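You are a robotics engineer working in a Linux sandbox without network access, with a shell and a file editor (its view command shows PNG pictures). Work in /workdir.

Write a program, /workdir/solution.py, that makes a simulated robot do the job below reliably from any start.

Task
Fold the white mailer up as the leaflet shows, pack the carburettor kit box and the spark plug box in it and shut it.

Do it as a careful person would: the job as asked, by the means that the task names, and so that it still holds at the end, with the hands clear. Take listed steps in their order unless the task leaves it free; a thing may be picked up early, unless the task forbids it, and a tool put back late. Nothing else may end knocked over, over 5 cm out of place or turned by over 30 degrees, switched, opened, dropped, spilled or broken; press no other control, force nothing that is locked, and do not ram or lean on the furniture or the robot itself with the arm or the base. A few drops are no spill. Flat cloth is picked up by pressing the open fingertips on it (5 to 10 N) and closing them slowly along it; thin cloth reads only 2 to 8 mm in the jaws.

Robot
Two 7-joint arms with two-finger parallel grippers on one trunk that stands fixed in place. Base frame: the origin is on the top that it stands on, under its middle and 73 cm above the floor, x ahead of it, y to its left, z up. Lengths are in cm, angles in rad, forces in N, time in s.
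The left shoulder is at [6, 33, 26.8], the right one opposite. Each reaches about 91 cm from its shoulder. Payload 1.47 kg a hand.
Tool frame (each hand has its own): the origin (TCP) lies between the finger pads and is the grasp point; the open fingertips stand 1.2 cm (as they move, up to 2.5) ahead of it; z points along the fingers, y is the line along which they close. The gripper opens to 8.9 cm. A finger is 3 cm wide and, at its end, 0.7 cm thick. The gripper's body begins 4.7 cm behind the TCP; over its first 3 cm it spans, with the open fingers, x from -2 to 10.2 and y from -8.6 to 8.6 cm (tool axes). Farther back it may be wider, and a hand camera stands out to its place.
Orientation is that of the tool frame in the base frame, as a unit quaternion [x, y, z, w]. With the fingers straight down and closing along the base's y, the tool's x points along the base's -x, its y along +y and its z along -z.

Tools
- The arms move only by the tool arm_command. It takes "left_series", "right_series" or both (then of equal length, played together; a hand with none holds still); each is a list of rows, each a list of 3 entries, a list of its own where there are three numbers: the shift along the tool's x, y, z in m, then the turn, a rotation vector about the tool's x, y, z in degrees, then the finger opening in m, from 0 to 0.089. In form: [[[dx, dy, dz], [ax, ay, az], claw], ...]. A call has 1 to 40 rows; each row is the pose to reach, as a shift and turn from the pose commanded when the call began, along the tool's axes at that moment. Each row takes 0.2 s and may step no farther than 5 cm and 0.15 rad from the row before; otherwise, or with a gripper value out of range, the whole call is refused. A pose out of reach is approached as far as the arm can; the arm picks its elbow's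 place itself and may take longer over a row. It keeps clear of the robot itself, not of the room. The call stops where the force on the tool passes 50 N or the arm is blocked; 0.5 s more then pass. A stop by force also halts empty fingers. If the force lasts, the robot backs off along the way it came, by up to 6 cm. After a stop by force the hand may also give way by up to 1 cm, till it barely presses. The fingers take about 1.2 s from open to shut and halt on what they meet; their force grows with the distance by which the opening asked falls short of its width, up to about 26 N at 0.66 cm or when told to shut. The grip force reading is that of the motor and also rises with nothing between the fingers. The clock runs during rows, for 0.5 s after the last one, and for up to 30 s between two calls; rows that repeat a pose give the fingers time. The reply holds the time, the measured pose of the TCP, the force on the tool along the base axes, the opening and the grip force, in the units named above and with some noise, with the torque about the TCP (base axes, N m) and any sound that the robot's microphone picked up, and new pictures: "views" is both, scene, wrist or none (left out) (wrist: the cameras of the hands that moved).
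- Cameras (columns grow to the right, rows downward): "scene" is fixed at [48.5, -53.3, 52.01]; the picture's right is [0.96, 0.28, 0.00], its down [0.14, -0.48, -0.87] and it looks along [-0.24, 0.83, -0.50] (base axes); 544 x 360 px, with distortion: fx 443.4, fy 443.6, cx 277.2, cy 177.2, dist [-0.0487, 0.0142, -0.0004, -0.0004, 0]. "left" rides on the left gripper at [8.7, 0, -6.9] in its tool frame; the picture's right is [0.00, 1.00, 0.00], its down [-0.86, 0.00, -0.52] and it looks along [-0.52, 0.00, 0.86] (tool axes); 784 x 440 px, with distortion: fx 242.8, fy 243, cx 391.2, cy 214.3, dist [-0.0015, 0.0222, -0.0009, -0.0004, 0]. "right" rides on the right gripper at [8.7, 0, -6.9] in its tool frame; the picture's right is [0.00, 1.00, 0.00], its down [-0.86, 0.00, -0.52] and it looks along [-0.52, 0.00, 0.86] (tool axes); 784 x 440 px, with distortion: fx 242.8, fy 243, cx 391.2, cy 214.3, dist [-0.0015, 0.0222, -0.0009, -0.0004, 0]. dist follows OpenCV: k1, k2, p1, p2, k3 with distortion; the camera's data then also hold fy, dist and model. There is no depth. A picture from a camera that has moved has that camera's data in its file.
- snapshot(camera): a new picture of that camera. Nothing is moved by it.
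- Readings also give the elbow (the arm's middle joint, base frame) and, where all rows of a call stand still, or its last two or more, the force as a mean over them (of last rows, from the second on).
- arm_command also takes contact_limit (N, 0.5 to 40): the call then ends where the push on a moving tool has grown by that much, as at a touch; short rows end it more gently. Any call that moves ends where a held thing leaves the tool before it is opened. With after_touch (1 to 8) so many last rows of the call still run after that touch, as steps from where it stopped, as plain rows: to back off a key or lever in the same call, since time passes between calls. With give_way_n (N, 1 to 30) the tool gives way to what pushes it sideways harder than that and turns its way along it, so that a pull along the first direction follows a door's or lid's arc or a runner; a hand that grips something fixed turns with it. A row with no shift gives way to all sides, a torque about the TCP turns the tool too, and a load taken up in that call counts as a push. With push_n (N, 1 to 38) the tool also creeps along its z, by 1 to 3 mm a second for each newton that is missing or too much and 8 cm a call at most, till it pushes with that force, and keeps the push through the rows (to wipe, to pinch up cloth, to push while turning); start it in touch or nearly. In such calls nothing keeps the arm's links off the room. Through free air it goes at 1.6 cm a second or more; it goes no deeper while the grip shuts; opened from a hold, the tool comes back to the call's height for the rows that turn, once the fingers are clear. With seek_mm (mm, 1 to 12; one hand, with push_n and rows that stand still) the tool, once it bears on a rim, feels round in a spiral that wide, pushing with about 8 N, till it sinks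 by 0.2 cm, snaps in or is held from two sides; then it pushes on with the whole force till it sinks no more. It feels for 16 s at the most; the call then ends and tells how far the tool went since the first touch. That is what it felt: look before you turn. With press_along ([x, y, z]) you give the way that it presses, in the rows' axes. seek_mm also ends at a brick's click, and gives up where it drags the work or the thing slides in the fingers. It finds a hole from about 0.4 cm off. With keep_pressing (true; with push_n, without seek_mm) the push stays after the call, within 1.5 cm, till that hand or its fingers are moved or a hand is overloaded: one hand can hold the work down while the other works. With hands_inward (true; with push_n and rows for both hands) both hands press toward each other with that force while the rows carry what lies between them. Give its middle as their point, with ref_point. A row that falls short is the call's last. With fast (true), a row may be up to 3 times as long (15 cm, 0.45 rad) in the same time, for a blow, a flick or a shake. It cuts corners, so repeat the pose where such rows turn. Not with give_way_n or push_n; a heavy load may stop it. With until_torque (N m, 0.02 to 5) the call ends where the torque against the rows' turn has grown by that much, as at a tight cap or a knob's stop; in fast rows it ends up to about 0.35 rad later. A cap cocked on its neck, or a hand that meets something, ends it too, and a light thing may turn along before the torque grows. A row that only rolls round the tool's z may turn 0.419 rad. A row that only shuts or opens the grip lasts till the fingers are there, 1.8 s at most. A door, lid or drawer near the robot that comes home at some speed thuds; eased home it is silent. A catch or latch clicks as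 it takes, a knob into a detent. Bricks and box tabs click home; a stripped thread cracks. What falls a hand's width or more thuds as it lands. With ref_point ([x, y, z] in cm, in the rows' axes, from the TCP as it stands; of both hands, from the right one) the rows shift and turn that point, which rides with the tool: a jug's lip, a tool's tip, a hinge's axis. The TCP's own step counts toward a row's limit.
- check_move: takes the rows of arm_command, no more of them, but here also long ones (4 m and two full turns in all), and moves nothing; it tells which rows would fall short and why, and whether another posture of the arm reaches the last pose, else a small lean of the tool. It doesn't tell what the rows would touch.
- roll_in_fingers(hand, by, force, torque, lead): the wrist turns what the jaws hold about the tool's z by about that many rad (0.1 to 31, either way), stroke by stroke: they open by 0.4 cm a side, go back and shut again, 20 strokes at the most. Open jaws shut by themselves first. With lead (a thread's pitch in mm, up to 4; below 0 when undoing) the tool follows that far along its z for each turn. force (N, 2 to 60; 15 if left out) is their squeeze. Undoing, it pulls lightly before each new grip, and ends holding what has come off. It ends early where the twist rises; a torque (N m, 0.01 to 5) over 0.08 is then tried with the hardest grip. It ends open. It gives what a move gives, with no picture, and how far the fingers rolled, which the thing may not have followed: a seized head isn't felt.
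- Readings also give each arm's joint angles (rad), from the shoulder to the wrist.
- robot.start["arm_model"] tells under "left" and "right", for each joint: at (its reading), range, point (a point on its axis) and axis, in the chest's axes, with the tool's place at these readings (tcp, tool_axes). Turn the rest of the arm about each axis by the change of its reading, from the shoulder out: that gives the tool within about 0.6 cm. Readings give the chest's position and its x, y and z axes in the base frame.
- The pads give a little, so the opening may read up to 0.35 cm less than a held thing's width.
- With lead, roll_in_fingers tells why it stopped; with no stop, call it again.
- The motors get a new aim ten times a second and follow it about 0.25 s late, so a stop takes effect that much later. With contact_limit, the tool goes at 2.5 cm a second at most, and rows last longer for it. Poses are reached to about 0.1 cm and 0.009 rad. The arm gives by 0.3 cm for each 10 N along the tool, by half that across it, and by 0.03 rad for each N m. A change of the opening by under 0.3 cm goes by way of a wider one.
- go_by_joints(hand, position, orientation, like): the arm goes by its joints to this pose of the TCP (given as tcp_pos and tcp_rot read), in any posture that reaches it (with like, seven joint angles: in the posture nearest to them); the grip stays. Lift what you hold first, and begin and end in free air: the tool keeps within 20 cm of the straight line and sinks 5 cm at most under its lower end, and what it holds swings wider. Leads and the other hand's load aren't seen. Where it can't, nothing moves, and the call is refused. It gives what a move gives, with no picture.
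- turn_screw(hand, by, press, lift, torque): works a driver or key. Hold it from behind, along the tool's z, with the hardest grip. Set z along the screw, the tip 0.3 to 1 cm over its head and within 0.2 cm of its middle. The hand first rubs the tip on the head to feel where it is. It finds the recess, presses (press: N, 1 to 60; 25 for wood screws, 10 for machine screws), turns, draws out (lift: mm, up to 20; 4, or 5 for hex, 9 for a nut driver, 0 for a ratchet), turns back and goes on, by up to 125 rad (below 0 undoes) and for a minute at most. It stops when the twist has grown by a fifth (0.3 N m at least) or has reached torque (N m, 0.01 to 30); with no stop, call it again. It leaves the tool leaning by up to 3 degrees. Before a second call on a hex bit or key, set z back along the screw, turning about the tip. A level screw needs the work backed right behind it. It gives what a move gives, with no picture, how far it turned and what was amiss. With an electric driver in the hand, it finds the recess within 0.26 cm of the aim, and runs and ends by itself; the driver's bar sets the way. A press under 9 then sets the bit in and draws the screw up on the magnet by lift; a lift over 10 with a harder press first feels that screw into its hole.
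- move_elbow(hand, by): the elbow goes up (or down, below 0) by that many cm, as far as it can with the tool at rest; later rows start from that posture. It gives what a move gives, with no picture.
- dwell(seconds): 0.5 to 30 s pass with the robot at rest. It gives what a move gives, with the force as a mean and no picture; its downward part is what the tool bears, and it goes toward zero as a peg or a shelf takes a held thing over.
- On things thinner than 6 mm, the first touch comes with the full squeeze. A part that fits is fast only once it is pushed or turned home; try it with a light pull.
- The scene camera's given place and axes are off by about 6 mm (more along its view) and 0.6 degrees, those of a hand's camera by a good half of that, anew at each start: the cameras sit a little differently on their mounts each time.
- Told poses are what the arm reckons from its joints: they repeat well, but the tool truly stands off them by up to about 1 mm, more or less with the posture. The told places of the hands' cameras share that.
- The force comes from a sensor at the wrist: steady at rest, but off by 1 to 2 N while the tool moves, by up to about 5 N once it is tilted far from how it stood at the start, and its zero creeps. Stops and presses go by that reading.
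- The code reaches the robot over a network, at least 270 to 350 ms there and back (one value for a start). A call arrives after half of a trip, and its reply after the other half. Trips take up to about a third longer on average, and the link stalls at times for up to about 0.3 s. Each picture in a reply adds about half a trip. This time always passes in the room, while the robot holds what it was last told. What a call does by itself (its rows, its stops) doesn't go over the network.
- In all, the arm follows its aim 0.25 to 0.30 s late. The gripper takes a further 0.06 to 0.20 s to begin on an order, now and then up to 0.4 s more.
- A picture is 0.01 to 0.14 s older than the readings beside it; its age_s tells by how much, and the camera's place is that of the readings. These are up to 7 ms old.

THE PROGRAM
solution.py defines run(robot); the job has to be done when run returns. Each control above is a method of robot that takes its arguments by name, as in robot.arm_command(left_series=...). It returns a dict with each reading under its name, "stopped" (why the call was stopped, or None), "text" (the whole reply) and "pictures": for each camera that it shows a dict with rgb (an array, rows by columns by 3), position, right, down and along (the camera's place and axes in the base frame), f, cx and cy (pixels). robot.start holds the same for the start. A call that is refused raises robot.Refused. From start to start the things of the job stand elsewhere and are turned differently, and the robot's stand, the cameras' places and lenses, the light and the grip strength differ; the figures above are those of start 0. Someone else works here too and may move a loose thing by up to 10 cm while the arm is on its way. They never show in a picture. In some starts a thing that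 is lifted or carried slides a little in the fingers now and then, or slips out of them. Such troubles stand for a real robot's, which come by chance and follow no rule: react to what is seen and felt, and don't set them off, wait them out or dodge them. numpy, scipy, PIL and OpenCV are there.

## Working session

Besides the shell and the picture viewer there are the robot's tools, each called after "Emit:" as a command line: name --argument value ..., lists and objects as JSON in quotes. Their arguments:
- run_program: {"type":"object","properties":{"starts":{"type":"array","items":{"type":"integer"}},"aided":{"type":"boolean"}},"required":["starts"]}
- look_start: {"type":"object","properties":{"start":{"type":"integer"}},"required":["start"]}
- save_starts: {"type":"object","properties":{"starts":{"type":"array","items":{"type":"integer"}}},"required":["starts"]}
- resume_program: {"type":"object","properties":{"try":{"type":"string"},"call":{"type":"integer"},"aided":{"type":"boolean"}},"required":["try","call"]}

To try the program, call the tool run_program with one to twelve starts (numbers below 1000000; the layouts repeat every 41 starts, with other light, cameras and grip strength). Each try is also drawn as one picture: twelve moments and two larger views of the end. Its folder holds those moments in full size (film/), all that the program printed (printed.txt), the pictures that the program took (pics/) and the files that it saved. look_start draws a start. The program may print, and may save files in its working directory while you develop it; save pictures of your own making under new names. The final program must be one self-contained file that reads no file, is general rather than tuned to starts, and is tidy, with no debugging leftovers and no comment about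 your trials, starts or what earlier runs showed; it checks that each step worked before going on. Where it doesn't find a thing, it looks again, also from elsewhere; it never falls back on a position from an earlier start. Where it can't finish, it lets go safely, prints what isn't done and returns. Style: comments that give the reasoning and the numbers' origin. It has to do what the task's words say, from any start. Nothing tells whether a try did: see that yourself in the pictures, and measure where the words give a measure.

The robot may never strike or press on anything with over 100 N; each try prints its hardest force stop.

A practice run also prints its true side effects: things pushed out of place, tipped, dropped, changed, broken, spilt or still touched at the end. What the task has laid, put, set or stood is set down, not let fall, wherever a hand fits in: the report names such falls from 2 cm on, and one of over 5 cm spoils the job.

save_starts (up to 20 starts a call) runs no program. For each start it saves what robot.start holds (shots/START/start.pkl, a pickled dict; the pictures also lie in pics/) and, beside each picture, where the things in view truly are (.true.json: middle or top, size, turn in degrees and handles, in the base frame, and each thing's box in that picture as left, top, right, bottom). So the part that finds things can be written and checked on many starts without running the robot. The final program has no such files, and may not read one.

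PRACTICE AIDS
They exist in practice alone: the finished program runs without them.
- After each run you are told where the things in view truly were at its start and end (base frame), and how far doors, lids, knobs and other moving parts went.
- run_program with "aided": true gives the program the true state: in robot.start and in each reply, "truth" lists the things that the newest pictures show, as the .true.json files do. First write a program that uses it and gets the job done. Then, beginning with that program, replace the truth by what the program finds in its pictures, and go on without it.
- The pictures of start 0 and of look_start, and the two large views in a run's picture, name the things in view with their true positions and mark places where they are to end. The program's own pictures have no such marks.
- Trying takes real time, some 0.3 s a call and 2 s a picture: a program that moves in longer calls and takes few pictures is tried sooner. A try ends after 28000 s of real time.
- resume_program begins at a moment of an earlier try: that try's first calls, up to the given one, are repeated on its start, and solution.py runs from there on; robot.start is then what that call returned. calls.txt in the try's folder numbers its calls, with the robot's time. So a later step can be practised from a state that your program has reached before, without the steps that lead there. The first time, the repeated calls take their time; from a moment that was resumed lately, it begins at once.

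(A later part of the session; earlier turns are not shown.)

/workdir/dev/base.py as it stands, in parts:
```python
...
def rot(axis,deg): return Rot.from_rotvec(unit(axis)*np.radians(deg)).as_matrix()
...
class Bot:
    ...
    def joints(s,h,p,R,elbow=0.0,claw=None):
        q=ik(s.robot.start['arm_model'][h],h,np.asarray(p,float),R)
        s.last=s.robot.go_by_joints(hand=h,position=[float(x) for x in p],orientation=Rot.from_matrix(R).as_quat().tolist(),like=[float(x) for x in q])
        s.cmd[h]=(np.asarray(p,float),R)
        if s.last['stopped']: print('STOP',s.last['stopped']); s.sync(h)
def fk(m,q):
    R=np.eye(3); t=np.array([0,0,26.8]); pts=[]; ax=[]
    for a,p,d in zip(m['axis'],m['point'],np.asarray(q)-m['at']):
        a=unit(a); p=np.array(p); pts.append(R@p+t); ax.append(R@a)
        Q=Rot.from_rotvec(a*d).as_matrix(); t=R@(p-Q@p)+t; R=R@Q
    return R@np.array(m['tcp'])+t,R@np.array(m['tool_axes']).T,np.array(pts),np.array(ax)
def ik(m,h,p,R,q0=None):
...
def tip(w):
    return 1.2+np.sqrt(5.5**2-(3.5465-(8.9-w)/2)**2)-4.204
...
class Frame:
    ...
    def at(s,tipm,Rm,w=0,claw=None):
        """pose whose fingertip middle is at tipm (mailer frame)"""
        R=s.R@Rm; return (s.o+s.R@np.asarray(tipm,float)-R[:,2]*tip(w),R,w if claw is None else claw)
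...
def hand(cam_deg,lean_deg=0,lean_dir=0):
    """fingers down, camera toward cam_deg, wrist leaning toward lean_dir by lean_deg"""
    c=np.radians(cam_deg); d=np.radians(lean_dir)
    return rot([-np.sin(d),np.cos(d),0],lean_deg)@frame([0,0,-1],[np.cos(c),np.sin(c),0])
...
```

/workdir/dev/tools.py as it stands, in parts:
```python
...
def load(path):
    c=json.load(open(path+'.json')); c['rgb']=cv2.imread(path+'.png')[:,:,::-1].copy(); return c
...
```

View /workdir/pics/m0.png

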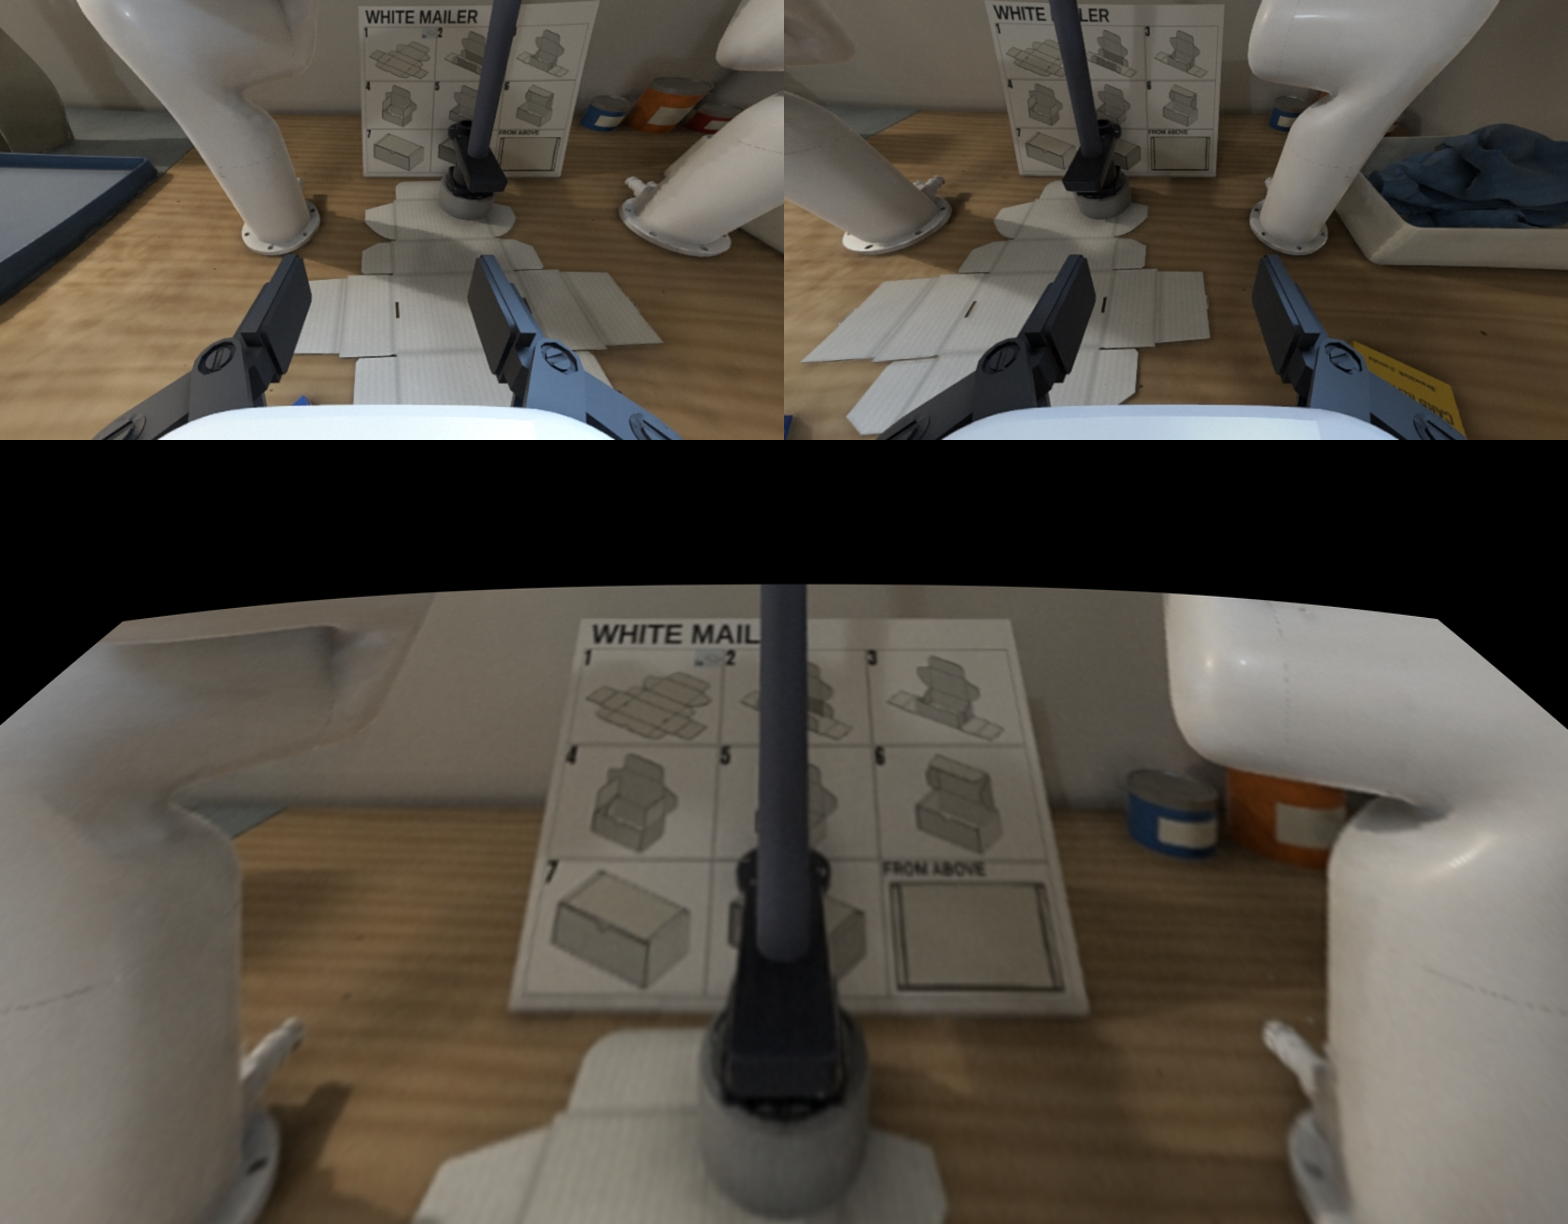

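```bash
cd /workdir
cd dev && cat > geo.py <<'EOF'
# offline clearance checker
from base import *
AM=pickle.load(open('/workdir/shots/0/start.pkl','rb'))['arm_model']
def boxpts(lo,hi,s=0.8):
    g=[np.linspace(l,h,max(2,int((h-l)/s)+1)) for l,h in zip(lo,hi)]
    P=np.stack(np.meshgrid(*g,indexing='ij'),-1).reshape(-1,3)
    return P[((P==np.array(lo))|(P==np.array(hi))).any(1)]
def parts(w):
    t=tip(w); B=[];C=[]
    for s in(1,-1):
        y=sorted([s*w/2,s*(w/2+.65)]); B.append(('finger',[-1.5,y[0],t-4],[1.5,y[1],t]))
        y=sorted([s*w/2,s*(w/2+1.25)]); B.append(('finger',[-.8,y[0],t-5],[.8,y[1],t-1]))
        K=[0,s*(4.6+3.4*w/8.9),-4.3-2.4*(w/8.9)**2]
        C.append(('link',[0,s*(w/2+1),t-4.5],K,.7)); C.append(('link',K,[0,s*4,-8.5],.7))
        for x in(-.7,.7): C.append(('link',[x,s*(w/2+.9),t-4.7],[x,s*2,-7],.65))
    B+=[('body',[-2.8,-5.1,-9],[2.8,5.1,-4.6]),('body',[-3.6,-4.8,-15],[3.6,4.8,-9]),('block',[-5.7,-1.7,-11.8],[-3,1.7,-8])]
    C+=[('cam',[9.1,0,-8.1],[9.1,0,-8.1],2.0),('cam',[9.1,0,-8.1],[3.5,0,-12],.7),('wrist',[0,0,-17],[0,0,-27],3.9)]
    return B,C
def segd(P,a,b):
    a=np.array(a,float);b=np.array(b,float);d=b-a;t=np.clip((P-a)@d/max(d@d,1e-9),0,1);return np.linalg.norm(P-a-t[:,None]*d,axis=1)
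class Arm:
    def __init__(s,h,pose,q0=None):
        s.h=h; s.p,s.R,s.w=pose; s.q=ik(AM[h],h,s.p,s.R,q0)
        p,R,pts,ax=fk(AM[h],s.q); s.err=np.linalg.norm(p-s.p)+10*Rot.from_matrix(R.T@s.R).magnitude()
        rg=np.array(AM[h]['range']); s.lim=np.minimum(s.q-rg[:,0],rg[:,1]-s.q)
        s.B,C=parts(s.w); s.C=[(n,s.p+s.R@a,s.p+s.R@b,r) for n,a,b,r in C]
        s.C+=[('wrist',pts[4],s.p-s.R[:,2]*24,5.0),('fore',pts[3],pts[4],6.0),('upper',pts[1],pts[2],6.5),('upper',pts[2],pts[3],6.5)]
        s.col=(pts[0]*[1,1,0],pts[0])
    def dist(s,P,skip=()):
        L=(P-s.p)@s.R; out=[]
        for n,lo,hi in s.B:
            d=np.maximum(np.array(lo)-L,L-np.array(hi)); out.append(((np.linalg.norm(np.maximum(d,0),axis=1)+np.minimum(d.max(1),0)),n))
        for n,a,b,r in s.C: out.append((segd(P,a,b)-r,n))
        return [(d,n) for d,n in out if n not in skip]
    def balls(s,skip=()):
        P=[];r=[];N=[]
        for n,lo,hi in s.B:
            if n in skip: continue
            x=s.p+boxpts(lo,hi)@s.R.T; P.append(x); r.append(np.zeros(len(x))); N+=[n]*len(x)
        for n,a,b,rr in s.C:
            if n in skip: continue
            x=np.linspace(a,b,12); P.append(x); r.append(np.full(12,rr)); N+=[n]*12
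        return np.vstack(P),np.concatenate(r),N
    def near(s,P,r,N,skip=()):
        d,n,i=min(((d-r).min(),n,(d-r).argmin()) for d,n in s.dist(P,skip)); return round(float(d),1),n+'/'+N[i]
def fixed():
    P=[np.linspace([0,0,0],[0,0,100],80),np.linspace([0,0,0],[0,0,4],3),np.linspace([-7,0,11],[5,0,11],8),np.linspace([6,33,0],[6,33,27],15),np.linspace([6,-33,0],[6,-33,27],15)]
    r=[1.5,4.5,2.6,6.3,6.3]; N=['pole','pole','bracket','Lbase','Rbase']
    yy,ss=np.meshgrid(np.arange(-18,45,3.),np.linspace(0,1,14)); P.append(np.stack([41+ss.ravel()*13,yy.ravel(),ss.ravel()*27],1)); r.append(0); N.append('leaflet')
    return np.vstack(P),np.concatenate([np.full(len(p),x) for p,x in zip(P,r)]),sum([[n]*len(p) for p,n in zip(P,N)],[])
FIX=fixed()
def polypts(poly,s=0.5):
    poly=np.array(poly,np.float32); lo=poly.min(0); hi=poly.max(0)
    G=[(x,y) for x in np.arange(lo[0],hi[0],s*2) for y in np.arange(lo[1],hi[1],s*2) if cv2.pointPolygonTest(poly,(float(x),float(y)),False)>=0]
    E=[np.linspace(a,b,int(np.linalg.norm(b-a)/s)+2) for a,b in zip(poly,np.roll(poly,1,0))]
    P=np.vstack([np.array(G).reshape(-1,2)]+E); return np.c_[P,np.full(len(P),.15)]
def rect(u0,u1,v0,v1): return [(u0,v0),(u1,v0),(u1,v1),(u0,v1)]
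PAN={'base':(None,None,None,rect(-5.15,5.15,-9.3,9.3)),'fw':('base',(5.15,0),(0,-1),rect(5.15,11.45,-8.95,8.95)),'bw':('base',(-5.15,0),(0,1),rect(-11.45,-5.15,-8.95,8.95)),
 'lid':('bw',(-11.45,0),(0,1),rect(-21.4,-11.45,-8.2,8.2)),'tf':('lid',(-21.4,0),(0,1),rect(-27.1,-21.4,-7.7,7.7))}
for s,n in((1,'r'),(-1,'l')):
    PAN[n+'fe']=('fw',(0,8.95*s),(s,0),[(5.4,8.95*s),(5.4,13.6*s),(9.7,13.6*s),(11.2,11.2*s),(11.3,8.95*s)])
    PAN[n+'be']=('bw',(0,8.95*s),(s,0),[(-5.4,8.95*s),(-5.4,13.6*s),(-9.7,13.6*s),(-11.2,11.2*s),(-11.3,8.95*s)])
    PAN[n+'lw']=('lid',(0,8.2*s),(s,0),[(-11.8,8.2*s),(-12.2,10*s),(-13.6,11.9*s),(-16,13.4*s),(-19,13.4*s),(-20.8,8.2*s)])
    PAN[n+'ow']=('base',(0,9.3*s),(s,0),rect(-5.3,5.3,9.3*s,15.6*s)); PAN[n+'wt']=(n+'ow',(0,15.6*s),(s,0),rect(-4.9,4.9,15.6*s,16.25*s)); PAN[n+'iw']=(n+'wt',(0,16.25*s),(s,0),rect(-4.7,4.7,16.25*s,22.5*s))
PP={k:polypts(v[3]) for k,v in PAN.items()}
def fold(name,P,A):
    while PAN[name][0]:
        par,piv,ax,_=PAN[name]; c=np.array([*piv,.15]); P=(P-c)@rot([*ax,0],A.get(name,0)).T+c; name=par
    return P
def card(M,A,skip=()):
    ks=[k for k in PAN if k not in skip]; P=[fold(k,PP[k],A) for k in ks]
    return M.o+np.vstack(P)@M.R.T,np.full(sum(map(len,P)),.15),sum([[k]*len(p) for k,p in zip(ks,P)],[])
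def check(tag,M,A,left=None,right=None,prev={}):
    arms=[Arm(h,p) for h,p in(('left',left),('right',right)) if p is not None]; out=tag
    for a in arms:
        P,r,N=a.balls(('finger',)); 
        own=[i for i,n in enumerate(FIX[2]) if n==a.h[0].upper()+'base']; oth=[i for i in range(len(FIX[2])) if i not in own]
        sub=lambda I:(FIX[0][I],FIX[1][I],[FIX[2][i] for i in I])
        f=min(a.near(*sub(oth)),a.near(*sub(own),skip=('upper','fore')))
        out+=f"\n   {a.h[0]} q={np.round(a.q,1).tolist()} lim{a.lim.argmin()+1}={a.lim.min():.2f}{' ERR%.1f'%a.err if a.err>.3 else ''} fix={f} card={a.near(*card(M,A),skip=('finger',))} floor={(P[:,2]-r).min():.1f}"
    if len(arms)==2: out+=f" arms={arms[0].near(*arms[1].balls())}"
    print(out)
EOF
cat > c1.py <<'EOF'
from geo import *
def arc(c,L,th,sg=1): return np.array([c+sg*L*np.cos(np.radians(th)),0,.15+L*np.sin(np.radians(th))])
for yaw,o in((129,(25.7,6.8)),(135,(23,3))):
  M=Frame(o,yaw); print('----',yaw,o)
  for th in(0,45):
    check(f'W1 {th}',M,{},left=M.at(arc(-5.15,16.6,th)+[-2,0,0],hand(90,6,0),4),right=M.at([-7.2,0,.3],hand(270,12,220)))
  Hh=M.at([0,0,.3],hand(0,30,20))
  for th,G,v in((27,hand(200,50,255),-5),(60,hand(200,45,235),-4),(90,hand(200,35,220),-3),(112,hand(200,25,220),-3)):
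    a=np.radians(th); n=np.array([-np.sin(a),0,-np.cos(a)])
    check(f'W3 {th}',M,dict(bw=th),left=Hh,right=M.at(arc(-5.15,6,th,-1)+n*1.2+[0,v,0],G))
  for th in(0,45,90,112):
    check(f'W4 {th}',M,dict(bw=90,fw=th),left=M.at(arc(5.15,6.3 if th<50 else 5,th)+[-2 if th<50 else .8,3,0],hand(90,6 if th<50 else 30,20),4 if th<50 else 0),right=M.at([0,0,.3],hand(0,20,280)))
EOF
python3 c1.py
```

```text
---- 129 (25.7, 6.8)
W1 0
   l q=[0.6, 0.0, 0.0, 2.7, 0.2, 0.4, 2.6] lim7=0.41 fix=(4.5, 'body/leaflet') card=(3.6, 'link/fw') floor=3.6
   r q=[1.2, 0.1, 0.0, 2.8, 0.3, 0.1, 1.8] lim4=0.40 fix=(6.1, 'body/bracket') card=(3.6, 'link/bw') floor=3.8 arms=(6.5, 'link/link')
W1 45
   l q=[0.7, -0.3, -0.0, 2.6, 0.1, 0.9, 2.9] lim7=0.16 fix=(12.9, 'body/leaflet') card=(15.1, 'link/fw') floor=15.3
   r q=[1.2, 0.1, 0.0, 2.8, 0.3, 0.1, 1.8] lim4=0.40 fix=(6.1, 'body/bracket') card=(3.6, 'link/bw') floor=3.8 arms=(4.0, 'link/body')
W3 27
   l q=[0.7, 0.0, 0.0, 2.7, 1.1, 0.6, 0.4] lim4=0.42 fix=(5.8, 'cam/leaflet') card=(2.9, 'link/base') floor=3.1
   r q=[0.6, 0.0, 0.0, 2.8, 1.5, 0.8, 1.3] lim4=0.32 fix=(11.4, 'cam/Rbase') card=(-0.7, 'body/llw') floor=1.9 arms=(9.4, 'finger/finger')
W3 60
   l q=[0.7, 0.0, 0.0, 2.7, 1.1, 0.6, 0.4] lim4=0.42 fix=(5.8, 'cam/leaflet') card=(2.9, 'link/base') floor=3.1
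   r q=[2.2, -1.0, -1.5, 3.1, 0.7, -0.4, 2.0] lim4=0.07 fix=(4.0, 'wrist/Rbase') card=(-2.0, 'body/llw') floor=4.9 arms=(8.5, 'finger/finger')
W3 90
   l q=[0.7, 0.0, 0.0, 2.7, 1.1, 0.6, 0.4] lim4=0.42 fix=(5.8, 'cam/leaflet') card=(2.9, 'link/base') floor=3.1
   r q=[2.1, -0.3, -1.2, 3.1, 0.1, -0.3, 2.9] lim4=0.10 fix=(5.0, 'wrist/Rbase') card=(0.1, 'body/llw') floor=7.9 arms=(6.1, 'body/finger')
W3 112
   l q=[0.7, 0.0, 0.0, 2.7, 1.1, 0.6, 0.4] lim4=0.42 fix=(5.8, 'cam/leaflet') card=(0.1, 'block/lid') floor=3.1
   r q=[1.3, -0.1, -0.1, 2.8, 1.0, 0.1, 2.3] lim4=0.37 fix=(10.6, 'body/bracket') card=(1.8, 'body/llw') floor=9.4 arms=(3.9, 'body/finger')
W4 0
   l q=[0.6, -0.1, -0.0, 2.8, 0.3, 0.4, 2.6] lim4=0.34 fix=(6.4, 'body/leaflet') card=(3.6, 'link/fw') floor=3.6
   r q=[0.9, 0.3, 0.1, 2.4, 0.7, 0.5, -0.3] lim4=0.80 fix=(7.3, 'cam/leaflet') card=(-1.4, 'fore/tf') floor=3.5 arms=(-0.4, 'block/cam')
W4 45
   l q=[0.7, -0.2, -0.0, 2.8, 0.2, 0.6, 2.7] lim4=0.33 fix=(9.4, 'finger/leaflet') card=(3.6, 'link/fw') floor=8.1
   r q=[0.9, 0.3, 0.1, 2.4, 0.7, 0.5, -0.3] lim4=0.80 fix=(7.3, 'cam/leaflet') card=(-1.4, 'fore/tf') floor=3.5 arms=(-0.3, 'body/body')
W4 90
   l q=[0.5, -0.2, -0.0, 2.8, 0.8, 0.8, 2.0] lim4=0.38 fix=(9.0, 'body/leaflet') card=(2.8, 'link/fw') floor=7.9
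   r q=[0.9, 0.3, 0.1, 2.4, 0.7, 0.5, -0.3] lim4=0.80 fix=(7.3, 'cam/leaflet') card=(-1.4, 'fore/tf') floor=3.5 arms=(1.6, 'body/body')
W4 112
   l q=[0.5, -0.2, -0.1, 2.8, 0.8, 0.7, 2.1] lim4=0.35 fix=(10.0, 'body/leaflet') card=(3.2, 'link/fw') floor=7.5
   r q=[0.9, 0.3, 0.1, 2.4, 0.7, 0.5, -0.3] lim4=0.80 fix=(7.3, 'cam/leaflet') card=(-1.4, 'fore/tf') floor=3.5 arms=(1.0, 'body/body')
---- 135 (23, 3)
W1 0
   l q=[0.7, 0.0, 0.0, 2.7, 0.3, 0.4, 2.9] lim7=0.20 fix=(7.6, 'body/leaflet') card=(3.6, 'link/fw') floor=3.6
   r q=[1.3, -0.0, -0.0, 2.9, 0.5, 0.1, 1.6] lim4=0.26 fix=(5.0, 'block/bracket') card=(3.6, 'link/bw') floor=3.8 arms=(6.5, 'link/link')
W1 45
   l q=[0.9, -0.3, -0.0, 2.7, 0.1, 0.8, 3.1] lim7=-0.07 fix=(15.7, 'finger/leaflet') card=(15.1, 'link/fw') floor=15.3
   r q=[1.3, -0.0, -0.0, 2.9, 0.5, 0.1, 1.6] lim4=0.26 fix=(5.0, 'block/bracket') card=(3.6, 'link/bw') floor=3.8 arms=(4.0, 'link/body')
W3 27
   l q=[0.9, 0.0, 0.0, 2.7, 1.4, 0.5, 0.4] lim4=0.41 fix=(9.1, 'cam/leaflet') card=(2.9, 'link/base') floor=3.1
   r q=[0.5, -0.0, -0.0, 2.9, 1.3, 0.9, 1.3] lim4=0.26 fix=(8.0, 'cam/Rbase') card=(-0.7, 'body/llw') floor=1.9 arms=(9.4, 'finger/finger')
W3 60
   l q=[0.9, 0.0, 0.0, 2.7, 1.4, 0.5, 0.4] lim4=0.41 fix=(9.1, 'cam/leaflet') card=(2.9, 'link/base') floor=3.1
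   r q=[1.8, -0.8, -1.2, 3.2, 0.8, -0.1, 1.8] lim4=-0.02 fix=(1.7, 'wrist/Rbase') card=(-2.0, 'body/llw') floor=4.9 arms=(8.5, 'finger/finger')
W3 90
   l q=[0.9, 0.0, 0.0, 2.7, 1.4, 0.5, 0.4] lim4=0.41 fix=(9.1, 'cam/leaflet') card=(2.9, 'link/base') floor=3.1
   r q=[1.8, -0.5, -0.9, 3.2, 0.3, -0.2, 2.5] lim4=-0.02 fix=(1.5, 'wrist/Rbase') card=(0.1, 'body/llw') floor=7.9 arms=(6.1, 'body/finger')
W3 112
   l q=[0.9, 0.0, 0.0, 2.7, 1.4, 0.5, 0.4] lim4=0.41 fix=(9.1, 'cam/leaflet') card=(0.1, 'block/lid') floor=3.1
   r q=[1.5, -0.3, -0.3, 3.0, 0.7, 0.1, 2.4] lim4=0.20 fix=(7.9, 'wrist/Rbase') card=(1.8, 'body/llw') floor=9.4 arms=(3.9, 'body/finger')
W4 0
   l q=[0.8, -0.1, -0.0, 2.9, 0.3, 0.3, 2.8] lim7=0.22 fix=(9.8, 'body/leaflet') card=(3.6, 'link/fw') floor=3.6
   r q=[0.9, 0.2, 0.1, 2.5, 0.7, 0.5, -0.4] lim4=0.67 fix=(10.1, 'cam/leaflet') card=(-1.1, 'fore/tf') floor=3.5 arms=(-0.4, 'block/cam')
W4 45
   l q=[0.8, -0.3, -0.0, 2.9, 0.2, 0.5, 3.0] lim7=0.06 fix=(10.9, 'wrist/Lbase') card=(3.6, 'link/fw') floor=8.1
   r q=[0.9, 0.2, 0.1, 2.5, 0.7, 0.5, -0.4] lim4=0.67 fix=(10.1, 'cam/leaflet') card=(-1.1, 'fore/tf') floor=3.5 arms=(-0.3, 'body/body')
W4 90
   l q=[0.7, -0.3, -0.1, 2.9, 0.9, 0.6, 2.2] lim4=0.28 fix=(10.4, 'wrist/Lbase') card=(2.8, 'link/fw') floor=7.9
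   r q=[0.9, 0.2, 0.1, 2.5, 0.7, 0.5, -0.4] lim4=0.67 fix=(10.1, 'cam/leaflet') card=(-1.1, 'fore/tf') floor=3.5 arms=(1.6, 'body/body')
W4 112
   l q=[0.8, -0.3, -0.1, 2.9, 1.0, 0.6, 2.2] lim4=0.27 fix=(10.0, 'wrist/Lbase') card=(3.2, 'link/fw') floor=7.5
   r q=[0.9, 0.2, 0.1, 2.5, 0.7, 0.5, -0.4] lim4=0.67 fix=(10.1, 'cam/leaflet') card=(-1.1, 'fore/tf') floor=3.5 arms=(1.0, 'body/body')
```

```bash
cd /workdir; ls; ls dev runs; cat dev/base.py
```

```text
dev
pics
runs
shots
solution.py
start0
dev:
base.py
c1.py
e1.py
e2.py
e3.py
e4.py
geo.py
tools.py

runs:
004_start10
005_start13
006_start29
007_start29
008_start12
009_start12
010_start12
011_start12
012_start12
013_start29
014_start12
import numpy as np, cv2, pickle, json, time
from scipy.spatial.transform import Rotation as Rot

def unit(v):
    v=np.asarray(v,float); return v/np.linalg.norm(v)
def frame(z,x):
    z=unit(z); x=np.asarray(x,float); x=unit(x-z*(x@z)); return np.column_stack([x,np.cross(z,x),z])
def rot(axis,deg): return Rot.from_rotvec(unit(axis)*np.radians(deg)).as_matrix()
DOWN=frame([0,0,-1],[-1,0,0])
class Bot:
    def __init__(s,robot):
        s.robot=robot; s.last=robot.start; s.cmd={}; s.claw={}
        for h in('left','right'):
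            s.sync(h); s.claw[h]=min(8.9,s.last[h+'_opening'])
    def pose(s,h): return np.array(s.last[h+'_tcp_pos'],float),Rot.from_quat(s.last[h+'_tcp_rot']).as_matrix()
    def sync(s,h): s.cmd[h]=s.pose(h)
    def rows(s,h,poses):
        p0,R0=s.cmd[h]
        return [[(R0.T@(p-p0)/100).tolist(),Rot.from_matrix(R0.T@R).as_rotvec(degrees=True).tolist(),float(np.clip(c/100,0,0.089))] for p,R,c in poses]
    def interp(s,h,ways,step=4.0,astep=0.13):
        p0,R0=s.cmd[h]; c0=s.claw[h]; out=[]
        for w in ways:
            p=p0 if w[0] is None else np.asarray(w[0],float); R=R0 if len(w)<2 or w[1] is None else w[1]; c=c0 if len(w)<3 or w[2] is None else w[2]
            rv=Rot.from_matrix(R0.T@R).as_rotvec()
            n=max(1,int(np.ceil(np.linalg.norm(p-p0)/step)),int(np.ceil(np.linalg.norm(rv)/astep)))
            for i in range(1,n+1): out.append((p0+(p-p0)*i/n,R0@Rot.from_rotvec(rv*i/n).as_matrix(),c))
            p0,R0,c0=p,R,c
        return out
    def play(s,paths,**kw):
        n=max(len(v) for v in paths.values())
        paths={h:v+[v[-1]]*(n-len(v)) for h,v in paths.items()}
        views=kw.pop('views',None)
        for i in range(0,n,40):
            if i==0: s.todo=paths
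            a={h+'_series':s.rows(h,v[i:i+40]) for h,v in paths.items()}
            if views and i+40>=n: a['views']=views
            r=s.robot.arm_command(**a,**kw); s.last=r
            for h,v in paths.items():
                e=v[i:i+40][-1]; s.cmd[h]=(e[0],e[1]); s.claw[h]=e[2]
                if r['stopped'] or 'push_n' in kw or 'give_way_n' in kw: s.sync(h)
                elif np.linalg.norm(s.pose(h)[0]-e[0])>1.2: print('SHORT',h,np.round(s.pose(h)[0]-e[0],1)); s.sync(h)
            if r['stopped'] and 'held thing left' in r['stopped']:
                import re
                k=i+int(re.search(r'row (\d+)',r['stopped']).group(1)); print('RESUME',k)
                return s.play({h:s.interp(h,v[min(k-1,n-1):]) for h,v in paths.items()},views=views,**kw)
            if r['stopped']:
                if 'as much as was asked' not in r['stopped']: print('STOP',r['stopped'][:90])
                break
        return r
    def go(s,h,*ways,step=4.0,astep=0.13,**kw):
        return s.play({h:s.interp(h,ways,step,astep)},**kw)
    def snap(s,cam):
        r=s.robot.snapshot(camera=cam); return r['pictures'][cam]
    def rep(s,h,tag=''):
        r=s.last; p,R=s.pose(h); pc,Rc=s.cmd[h]
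        print(tag,h,'t',r['t'],'p',p,'err',np.round(p-pc,2),'aerr',round(np.degrees(Rot.from_matrix(Rc.T@R).magnitude()),1),'F',r[h+'_contact_force'],'open',r[h+'_opening'],'q',r[h+'_joint angles'])
    def joints(s,h,p,R,elbow=0.0,claw=None):
        q=ik(s.robot.start['arm_model'][h],h,np.asarray(p,float),R)
        s.last=s.robot.go_by_joints(hand=h,position=[float(x) for x in p],orientation=Rot.from_matrix(R).as_quat().tolist(),like=[float(x) for x in q])
        s.cmd[h]=(np.asarray(p,float),R)
        if s.last['stopped']: print('STOP',s.last['stopped']); s.sync(h)
def fk(m,q):
    R=np.eye(3); t=np.array([0,0,26.8]); pts=[]; ax=[]
    for a,p,d in zip(m['axis'],m['point'],np.asarray(q)-m['at']):
        a=unit(a); p=np.array(p); pts.append(R@p+t); ax.append(R@a)
        Q=Rot.from_rotvec(a*d).as_matrix(); t=R@(p-Q@p)+t; R=R@Q
    return R@np.array(m['tcp'])+t,R@np.array(m['tool_axes']).T,np.array(pts),np.array(ax)
def ik(m,h,p,R,q0=None):
    sg=1 if h=='right' else -1
    az=np.arctan2(p[1]+33*sg,p[0]-6)
    a1=az*m['axis'][0][2]
    q=np.array([a1,-0.2,0,2.0,0,1.3,0]) if q0 is None else np.array(q0,float)
    if q0 is None:
        best=max(np.linspace(-3,3,25),key=lambda a:np.trace(fk(m,[*q[:6],a])[1].T@R)); q[6]=best
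    for i in range(80):
        pp,RR,pts,ax=fk(m,q)
        e=np.r_[(p-pp)/30,Rot.from_matrix(R@RR.T).as_rotvec()]
        J=np.vstack([np.cross(ax,pp-pts).T/30,ax.T]); Ji=J.T@np.linalg.inv(J@J.T+1e-3*np.eye(6))
        g=np.zeros(7); g[2]=-0.3*q[2]; g[4]=-0.1*q[4]
        d=Ji@e+(np.eye(7)-Ji@J)@g; q=q+d*min(1,0.3/max(1e-9,np.abs(d).max()))
    q[6]=(q[6]+np.pi)%(2*np.pi)-np.pi
    return q
def tip(w):
    return 1.2+np.sqrt(5.5**2-(3.5465-(8.9-w)/2)**2)-4.204
Z=np.array([0,0,1.0])
def truth(r):
    return {t['name'].replace('white mailer','').strip() or 'base':t for t in r.get('truth',[])}
def angles(r,tag=''):
    T=truth(r)
    sh=lambda n:''.join(w[0] for w in n.split()) if n!='lid' else 'lid'
    print(tag,'|',' '.join(f"{sh(n)}={t['now']:.0f}" for n,t in T.items() if 'now' in t and abs(t['now'])>0.4),'|',*( [T['base']['centre'],T['base']['yaw'],'tilt',T['base']['tilt']] if 'base' in T else []))
class Frame:
    def __init__(s,o,yaw):
        a=np.radians(yaw); s.o=np.array([o[0],o[1],0.]); s.R=np.array([[np.sin(a),np.cos(a),0],[-np.cos(a),np.sin(a),0],[0,0,1]])
    def at(s,tipm,Rm,w=0,claw=None):
        """pose whose fingertip middle is at tipm (mailer frame)"""
        R=s.R@Rm; return (s.o+s.R@np.asarray(tipm,float)-R[:,2]*tip(w),R,w if claw is None else claw)
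    def inv(s,b,h):
        p,R=b.pose(h); return s.R.T@(p+R[:,2]*tip(b.last[h+'_opening'])-s.o)
def hand(cam_deg,lean_deg=0,lean_dir=0):
    """fingers down, camera toward cam_deg, wrist leaning toward lean_dir by lean_deg"""
    c=np.radians(cam_deg); d=np.radians(lean_dir)
    return rot([-np.sin(d),np.cos(d),0],lean_deg)@frame([0,0,-1],[np.cos(c),np.sin(c),0])
def show(b,M,h,tag=''):
    r=b.last; print(tag,h,'t',r['t'],'tip',np.round(M.inv(b,h),2),'F',np.round(M.R.T@np.array(r[h+'_contact_force']),1),'w',r[h+'_opening'],('SOUND '+str(r['sound'])) if r.get('sound') else '')
```

```bash
cd /workdir; cat dev/geo.py; cat dev/tools.py; ls start0 start0/pics shots/12 shots/12/pics
```

```text
# offline clearance checker
from base import *
AM=pickle.load(open('/workdir/shots/0/start.pkl','rb'))['arm_model']
def boxpts(lo,hi,s=0.8):
    g=[np.linspace(l,h,max(2,int((h-l)/s)+1)) for l,h in zip(lo,hi)]
    P=np.stack(np.meshgrid(*g,indexing='ij'),-1).reshape(-1,3)
    return P[((P==np.array(lo))|(P==np.array(hi))).any(1)]
def parts(w):
    t=tip(w); B=[];C=[]
    for s in(1,-1):
        y=sorted([s*w/2,s*(w/2+.65)]); B.append(('finger',[-1.5,y[0],t-4],[1.5,y[1],t]))
        y=sorted([s*w/2,s*(w/2+1.25)]); B.append(('finger',[-.8,y[0],t-5],[.8,y[1],t-1]))
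        K=[0,s*(4.6+3.4*w/8.9),-4.3-2.4*(w/8.9)**2]
        C.append(('link',[0,s*(w/2+1),t-4.5],K,.7)); C.append(('link',K,[0,s*4,-8.5],.7))
        for x in(-.7,.7): C.append(('link',[x,s*(w/2+.9),t-4.7],[x,s*2,-7],.65))
    B+=[('body',[-2.8,-5.1,-9],[2.8,5.1,-4.6]),('body',[-3.6,-4.8,-15],[3.6,4.8,-9]),('block',[-5.7,-1.7,-11.8],[-3,1.7,-8])]
    C+=[('cam',[9.1,0,-8.1],[9.1,0,-8.1],2.0),('cam',[9.1,0,-8.1],[3.5,0,-12],.7),('wrist',[0,0,-17],[0,0,-27],3.9)]
    return B,C
def segd(P,a,b):
    a=np.array(a,float);b=np.array(b,float);d=b-a;t=np.clip((P-a)@d/max(d@d,1e-9),0,1);return np.linalg.norm(P-a-t[:,None]*d,axis=1)
class Arm:
    def __init__(s,h,pose,q0=None):
        s.h=h; s.p,s.R,s.w=pose; s.q=ik(AM[h],h,s.p,s.R,q0)
        p,R,pts,ax=fk(AM[h],s.q); s.err=np.linalg.norm(p-s.p)+10*Rot.from_matrix(R.T@s.R).magnitude()
        rg=np.array(AM[h]['range']); s.lim=np.minimum(s.q-rg[:,0],rg[:,1]-s.q)
        s.B,C=parts(s.w); s.C=[(n,s.p+s.R@a,s.p+s.R@b,r) for n,a,b,r in C]
        s.C+=[('wrist',pts[4],s.p-s.R[:,2]*24,5.0),('fore',pts[3],pts[4],6.0),('upper',pts[1],pts[2],6.5),('upper',pts[2],pts[3],6.5)]
        s.col=(pts[0]*[1,1,0],pts[0])
    def dist(s,P,skip=()):
        L=(P-s.p)@s.R; out=[]
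        for n,lo,hi in s.B:
            d=np.maximum(np.array(lo)-L,L-np.array(hi)); out.append(((np.linalg.norm(np.maximum(d,0),axis=1)+np.minimum(d.max(1),0)),n))
        for n,a,b,r in s.C: out.append((segd(P,a,b)-r,n))
        return [(d,n) for d,n in out if n not in skip]
    def balls(s,skip=()):
        P=[];r=[];N=[]
        for n,lo,hi in s.B:
            if n in skip: continue
            x=s.p+boxpts(lo,hi)@s.R.T; P.append(x); r.append(np.zeros(len(x))); N+=[n]*len(x)
        for n,a,b,rr in s.C:
            if n in skip: continue
            x=np.linspace(a,b,12); P.append(x); r.append(np.full(12,rr)); N+=[n]*12
        return np.vstack(P),np.concatenate(r),N
    def near(s,P,r,N,skip=()):
        d,n,i=min(((d-r).min(),n,(d-r).argmin()) for d,n in s.dist(P,skip)); return round(float(d),1),n+'/'+N[i]
def fixed():
    P=[np.linspace([0,0,0],[0,0,100],80),np.linspace([0,0,0],[0,0,4],3),np.linspace([-7,0,11],[5,0,11],8),np.linspace([6,33,0],[6,33,27],15),np.linspace([6,-33,0],[6,-33,27],15)]
    r=[1.5,4.5,2.6,6.3,6.3]; N=['pole','pole','bracket','Lbase','Rbase']
    yy,ss=np.meshgrid(np.arange(-18,45,3.),np.linspace(0,1,14)); P.append(np.stack([41+ss.ravel()*13,yy.ravel(),ss.ravel()*27],1)); r.append(0); N.append('leaflet')
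    return np.vstack(P),np.concatenate([np.full(len(p),x) for p,x in zip(P,r)]),sum([[n]*len(p) for p,n in zip(P,N)],[])
FIX=fixed()
def polypts(poly,s=0.5):
    poly=np.array(poly,np.float32); lo=poly.min(0); hi=poly.max(0)
    G=[(x,y) for x in np.arange(lo[0],hi[0],s*2) for y in np.arange(lo[1],hi[1],s*2) if cv2.pointPolygonTest(poly,(float(x),float(y)),False)>=0]
    E=[np.linspace(a,b,int(np.linalg.norm(b-a)/s)+2) for a,b in zip(poly,np.roll(poly,1,0))]
    P=np.vstack([np.array(G).reshape(-1,2)]+E); return np.c_[P,np.full(len(P),.15)]
def rect(u0,u1,v0,v1): return [(u0,v0),(u1,v0),(u1,v1),(u0,v1)]
PAN={'base':(None,None,None,rect(-5.15,5.15,-9.3,9.3)),'fw':('base',(5.15,0),(0,-1),rect(5.15,11.45,-8.95,8.95)),'bw':('base',(-5.15,0),(0,1),rect(-11.45,-5.15,-8.95,8.95)),
 'lid':('bw',(-11.45,0),(0,1),rect(-21.4,-11.45,-8.2,8.2)),'tf':('lid',(-21.4,0),(0,1),rect(-27.1,-21.4,-7.7,7.7))}
for s,n in((1,'r'),(-1,'l')):
    PAN[n+'fe']=('fw',(0,8.95*s),(s,0),[(5.4,8.95*s),(5.4,13.6*s),(9.7,13.6*s),(11.2,11.2*s),(11.3,8.95*s)])
    PAN[n+'be']=('bw',(0,8.95*s),(s,0),[(-5.4,8.95*s),(-5.4,13.6*s),(-9.7,13.6*s),(-11.2,11.2*s),(-11.3,8.95*s)])
    PAN[n+'lw']=('lid',(0,8.2*s),(s,0),[(-11.8,8.2*s),(-12.2,10*s),(-13.6,11.9*s),(-16,13.4*s),(-19,13.4*s),(-20.8,8.2*s)])
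    PAN[n+'ow']=('base',(0,9.3*s),(s,0),rect(-5.3,5.3,9.3*s,15.6*s)); PAN[n+'wt']=(n+'ow',(0,15.6*s),(s,0),rect(-4.9,4.9,15.6*s,16.25*s)); PAN[n+'iw']=(n+'wt',(0,16.25*s),(s,0),rect(-4.7,4.7,16.25*s,22.5*s))
PP={k:polypts(v[3]) for k,v in PAN.items()}
def fold(name,P,A):
    while PAN[name][0]:
        par,piv,ax,_=PAN[name]; c=np.array([*piv,.15]); P=(P-c)@rot([*ax,0],A.get(name,0)).T+c; name=par
    return P
def card(M,A,skip=()):
    ks=[k for k in PAN if k not in skip]; P=[fold(k,PP[k],A) for k in ks]
    return M.o+np.vstack(P)@M.R.T,np.full(sum(map(len,P)),.15),sum([[k]*len(p) for k,p in zip(ks,P)],[])
def check(tag,M,A,left=None,right=None,prev={}):
    arms=[Arm(h,p) for h,p in(('left',left),('right',right)) if p is not None]; out=tag
    for a in arms:
        P,r,N=a.balls(('finger',)); 
        own=[i for i,n in enumerate(FIX[2]) if n==a.h[0].upper()+'base']; oth=[i for i in range(len(FIX[2])) if i not in own]
        sub=lambda I:(FIX[0][I],FIX[1][I],[FIX[2][i] for i in I])
        f=min(a.near(*sub(oth)),a.near(*sub(own),skip=('upper','fore')))
        out+=f"\n   {a.h[0]} q={np.round(a.q,1).tolist()} lim{a.lim.argmin()+1}={a.lim.min():.2f}{' ERR%.1f'%a.err if a.err>.3 else ''} fix={f} card={a.near(*card(M,A),skip=('finger',))} floor={(P[:,2]-r).min():.1f}"
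    if len(arms)==2: out+=f" arms={arms[0].near(*arms[1].balls())}"
    print(out)
import numpy as np, cv2, json, sys
def load(path):
    c=json.load(open(path+'.json')); c['rgb']=cv2.imread(path+'.png')[:,:,::-1].copy(); return c
def project(c,P):
    P=np.asarray(P,float); d=P-np.array(c['position'])
    z=d@np.array(c['along']); x=d@np.array(c['right'])/z; y=d@np.array(c['down'])/z
    k1,k2,p1,p2,k3=c['dist']; r2=x*x+y*y; f=1+k1*r2+k2*r2*r2+k3*r2**3
    xd=x*f+2*p1*x*y+p2*(r2+2*x*x); yd=y*f+p1*(r2+2*y*y)+2*p2*x*y
    return np.stack([c['f']*xd+c['cx'],c['fy']*yd+c['cy']],-1)
def ortho(c,o,yaw,ur,vr,res,z=0.3):
    a=np.radians(yaw); U=np.array([np.sin(a),-np.cos(a),0]); V=np.array([np.cos(a),np.sin(a),0])
    uu,vv=np.meshgrid(np.arange(*ur,res),np.arange(*vr,res),indexing='ij')
    P=np.array([o[0],o[1],z])+uu[...,None]*U+vv[...,None]*V
    m=project(c,P).astype('float32')
    return cv2.remap(c['rgb'],m[...,0],m[...,1],cv2.INTER_CUBIC)
shots/12:
pics
start.pkl

shots/12/pics:
000_left.json
000_left.png
000_left.true.json
000_right.json
000_right.png
000_right.true.json
000_scene.json
000_scene.png
000_scene.true.json

start0:
pics

start0/pics:
000_left.json
000_left.png
000_right.json
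000_right.png
000_scene.json
000_scene.png
```

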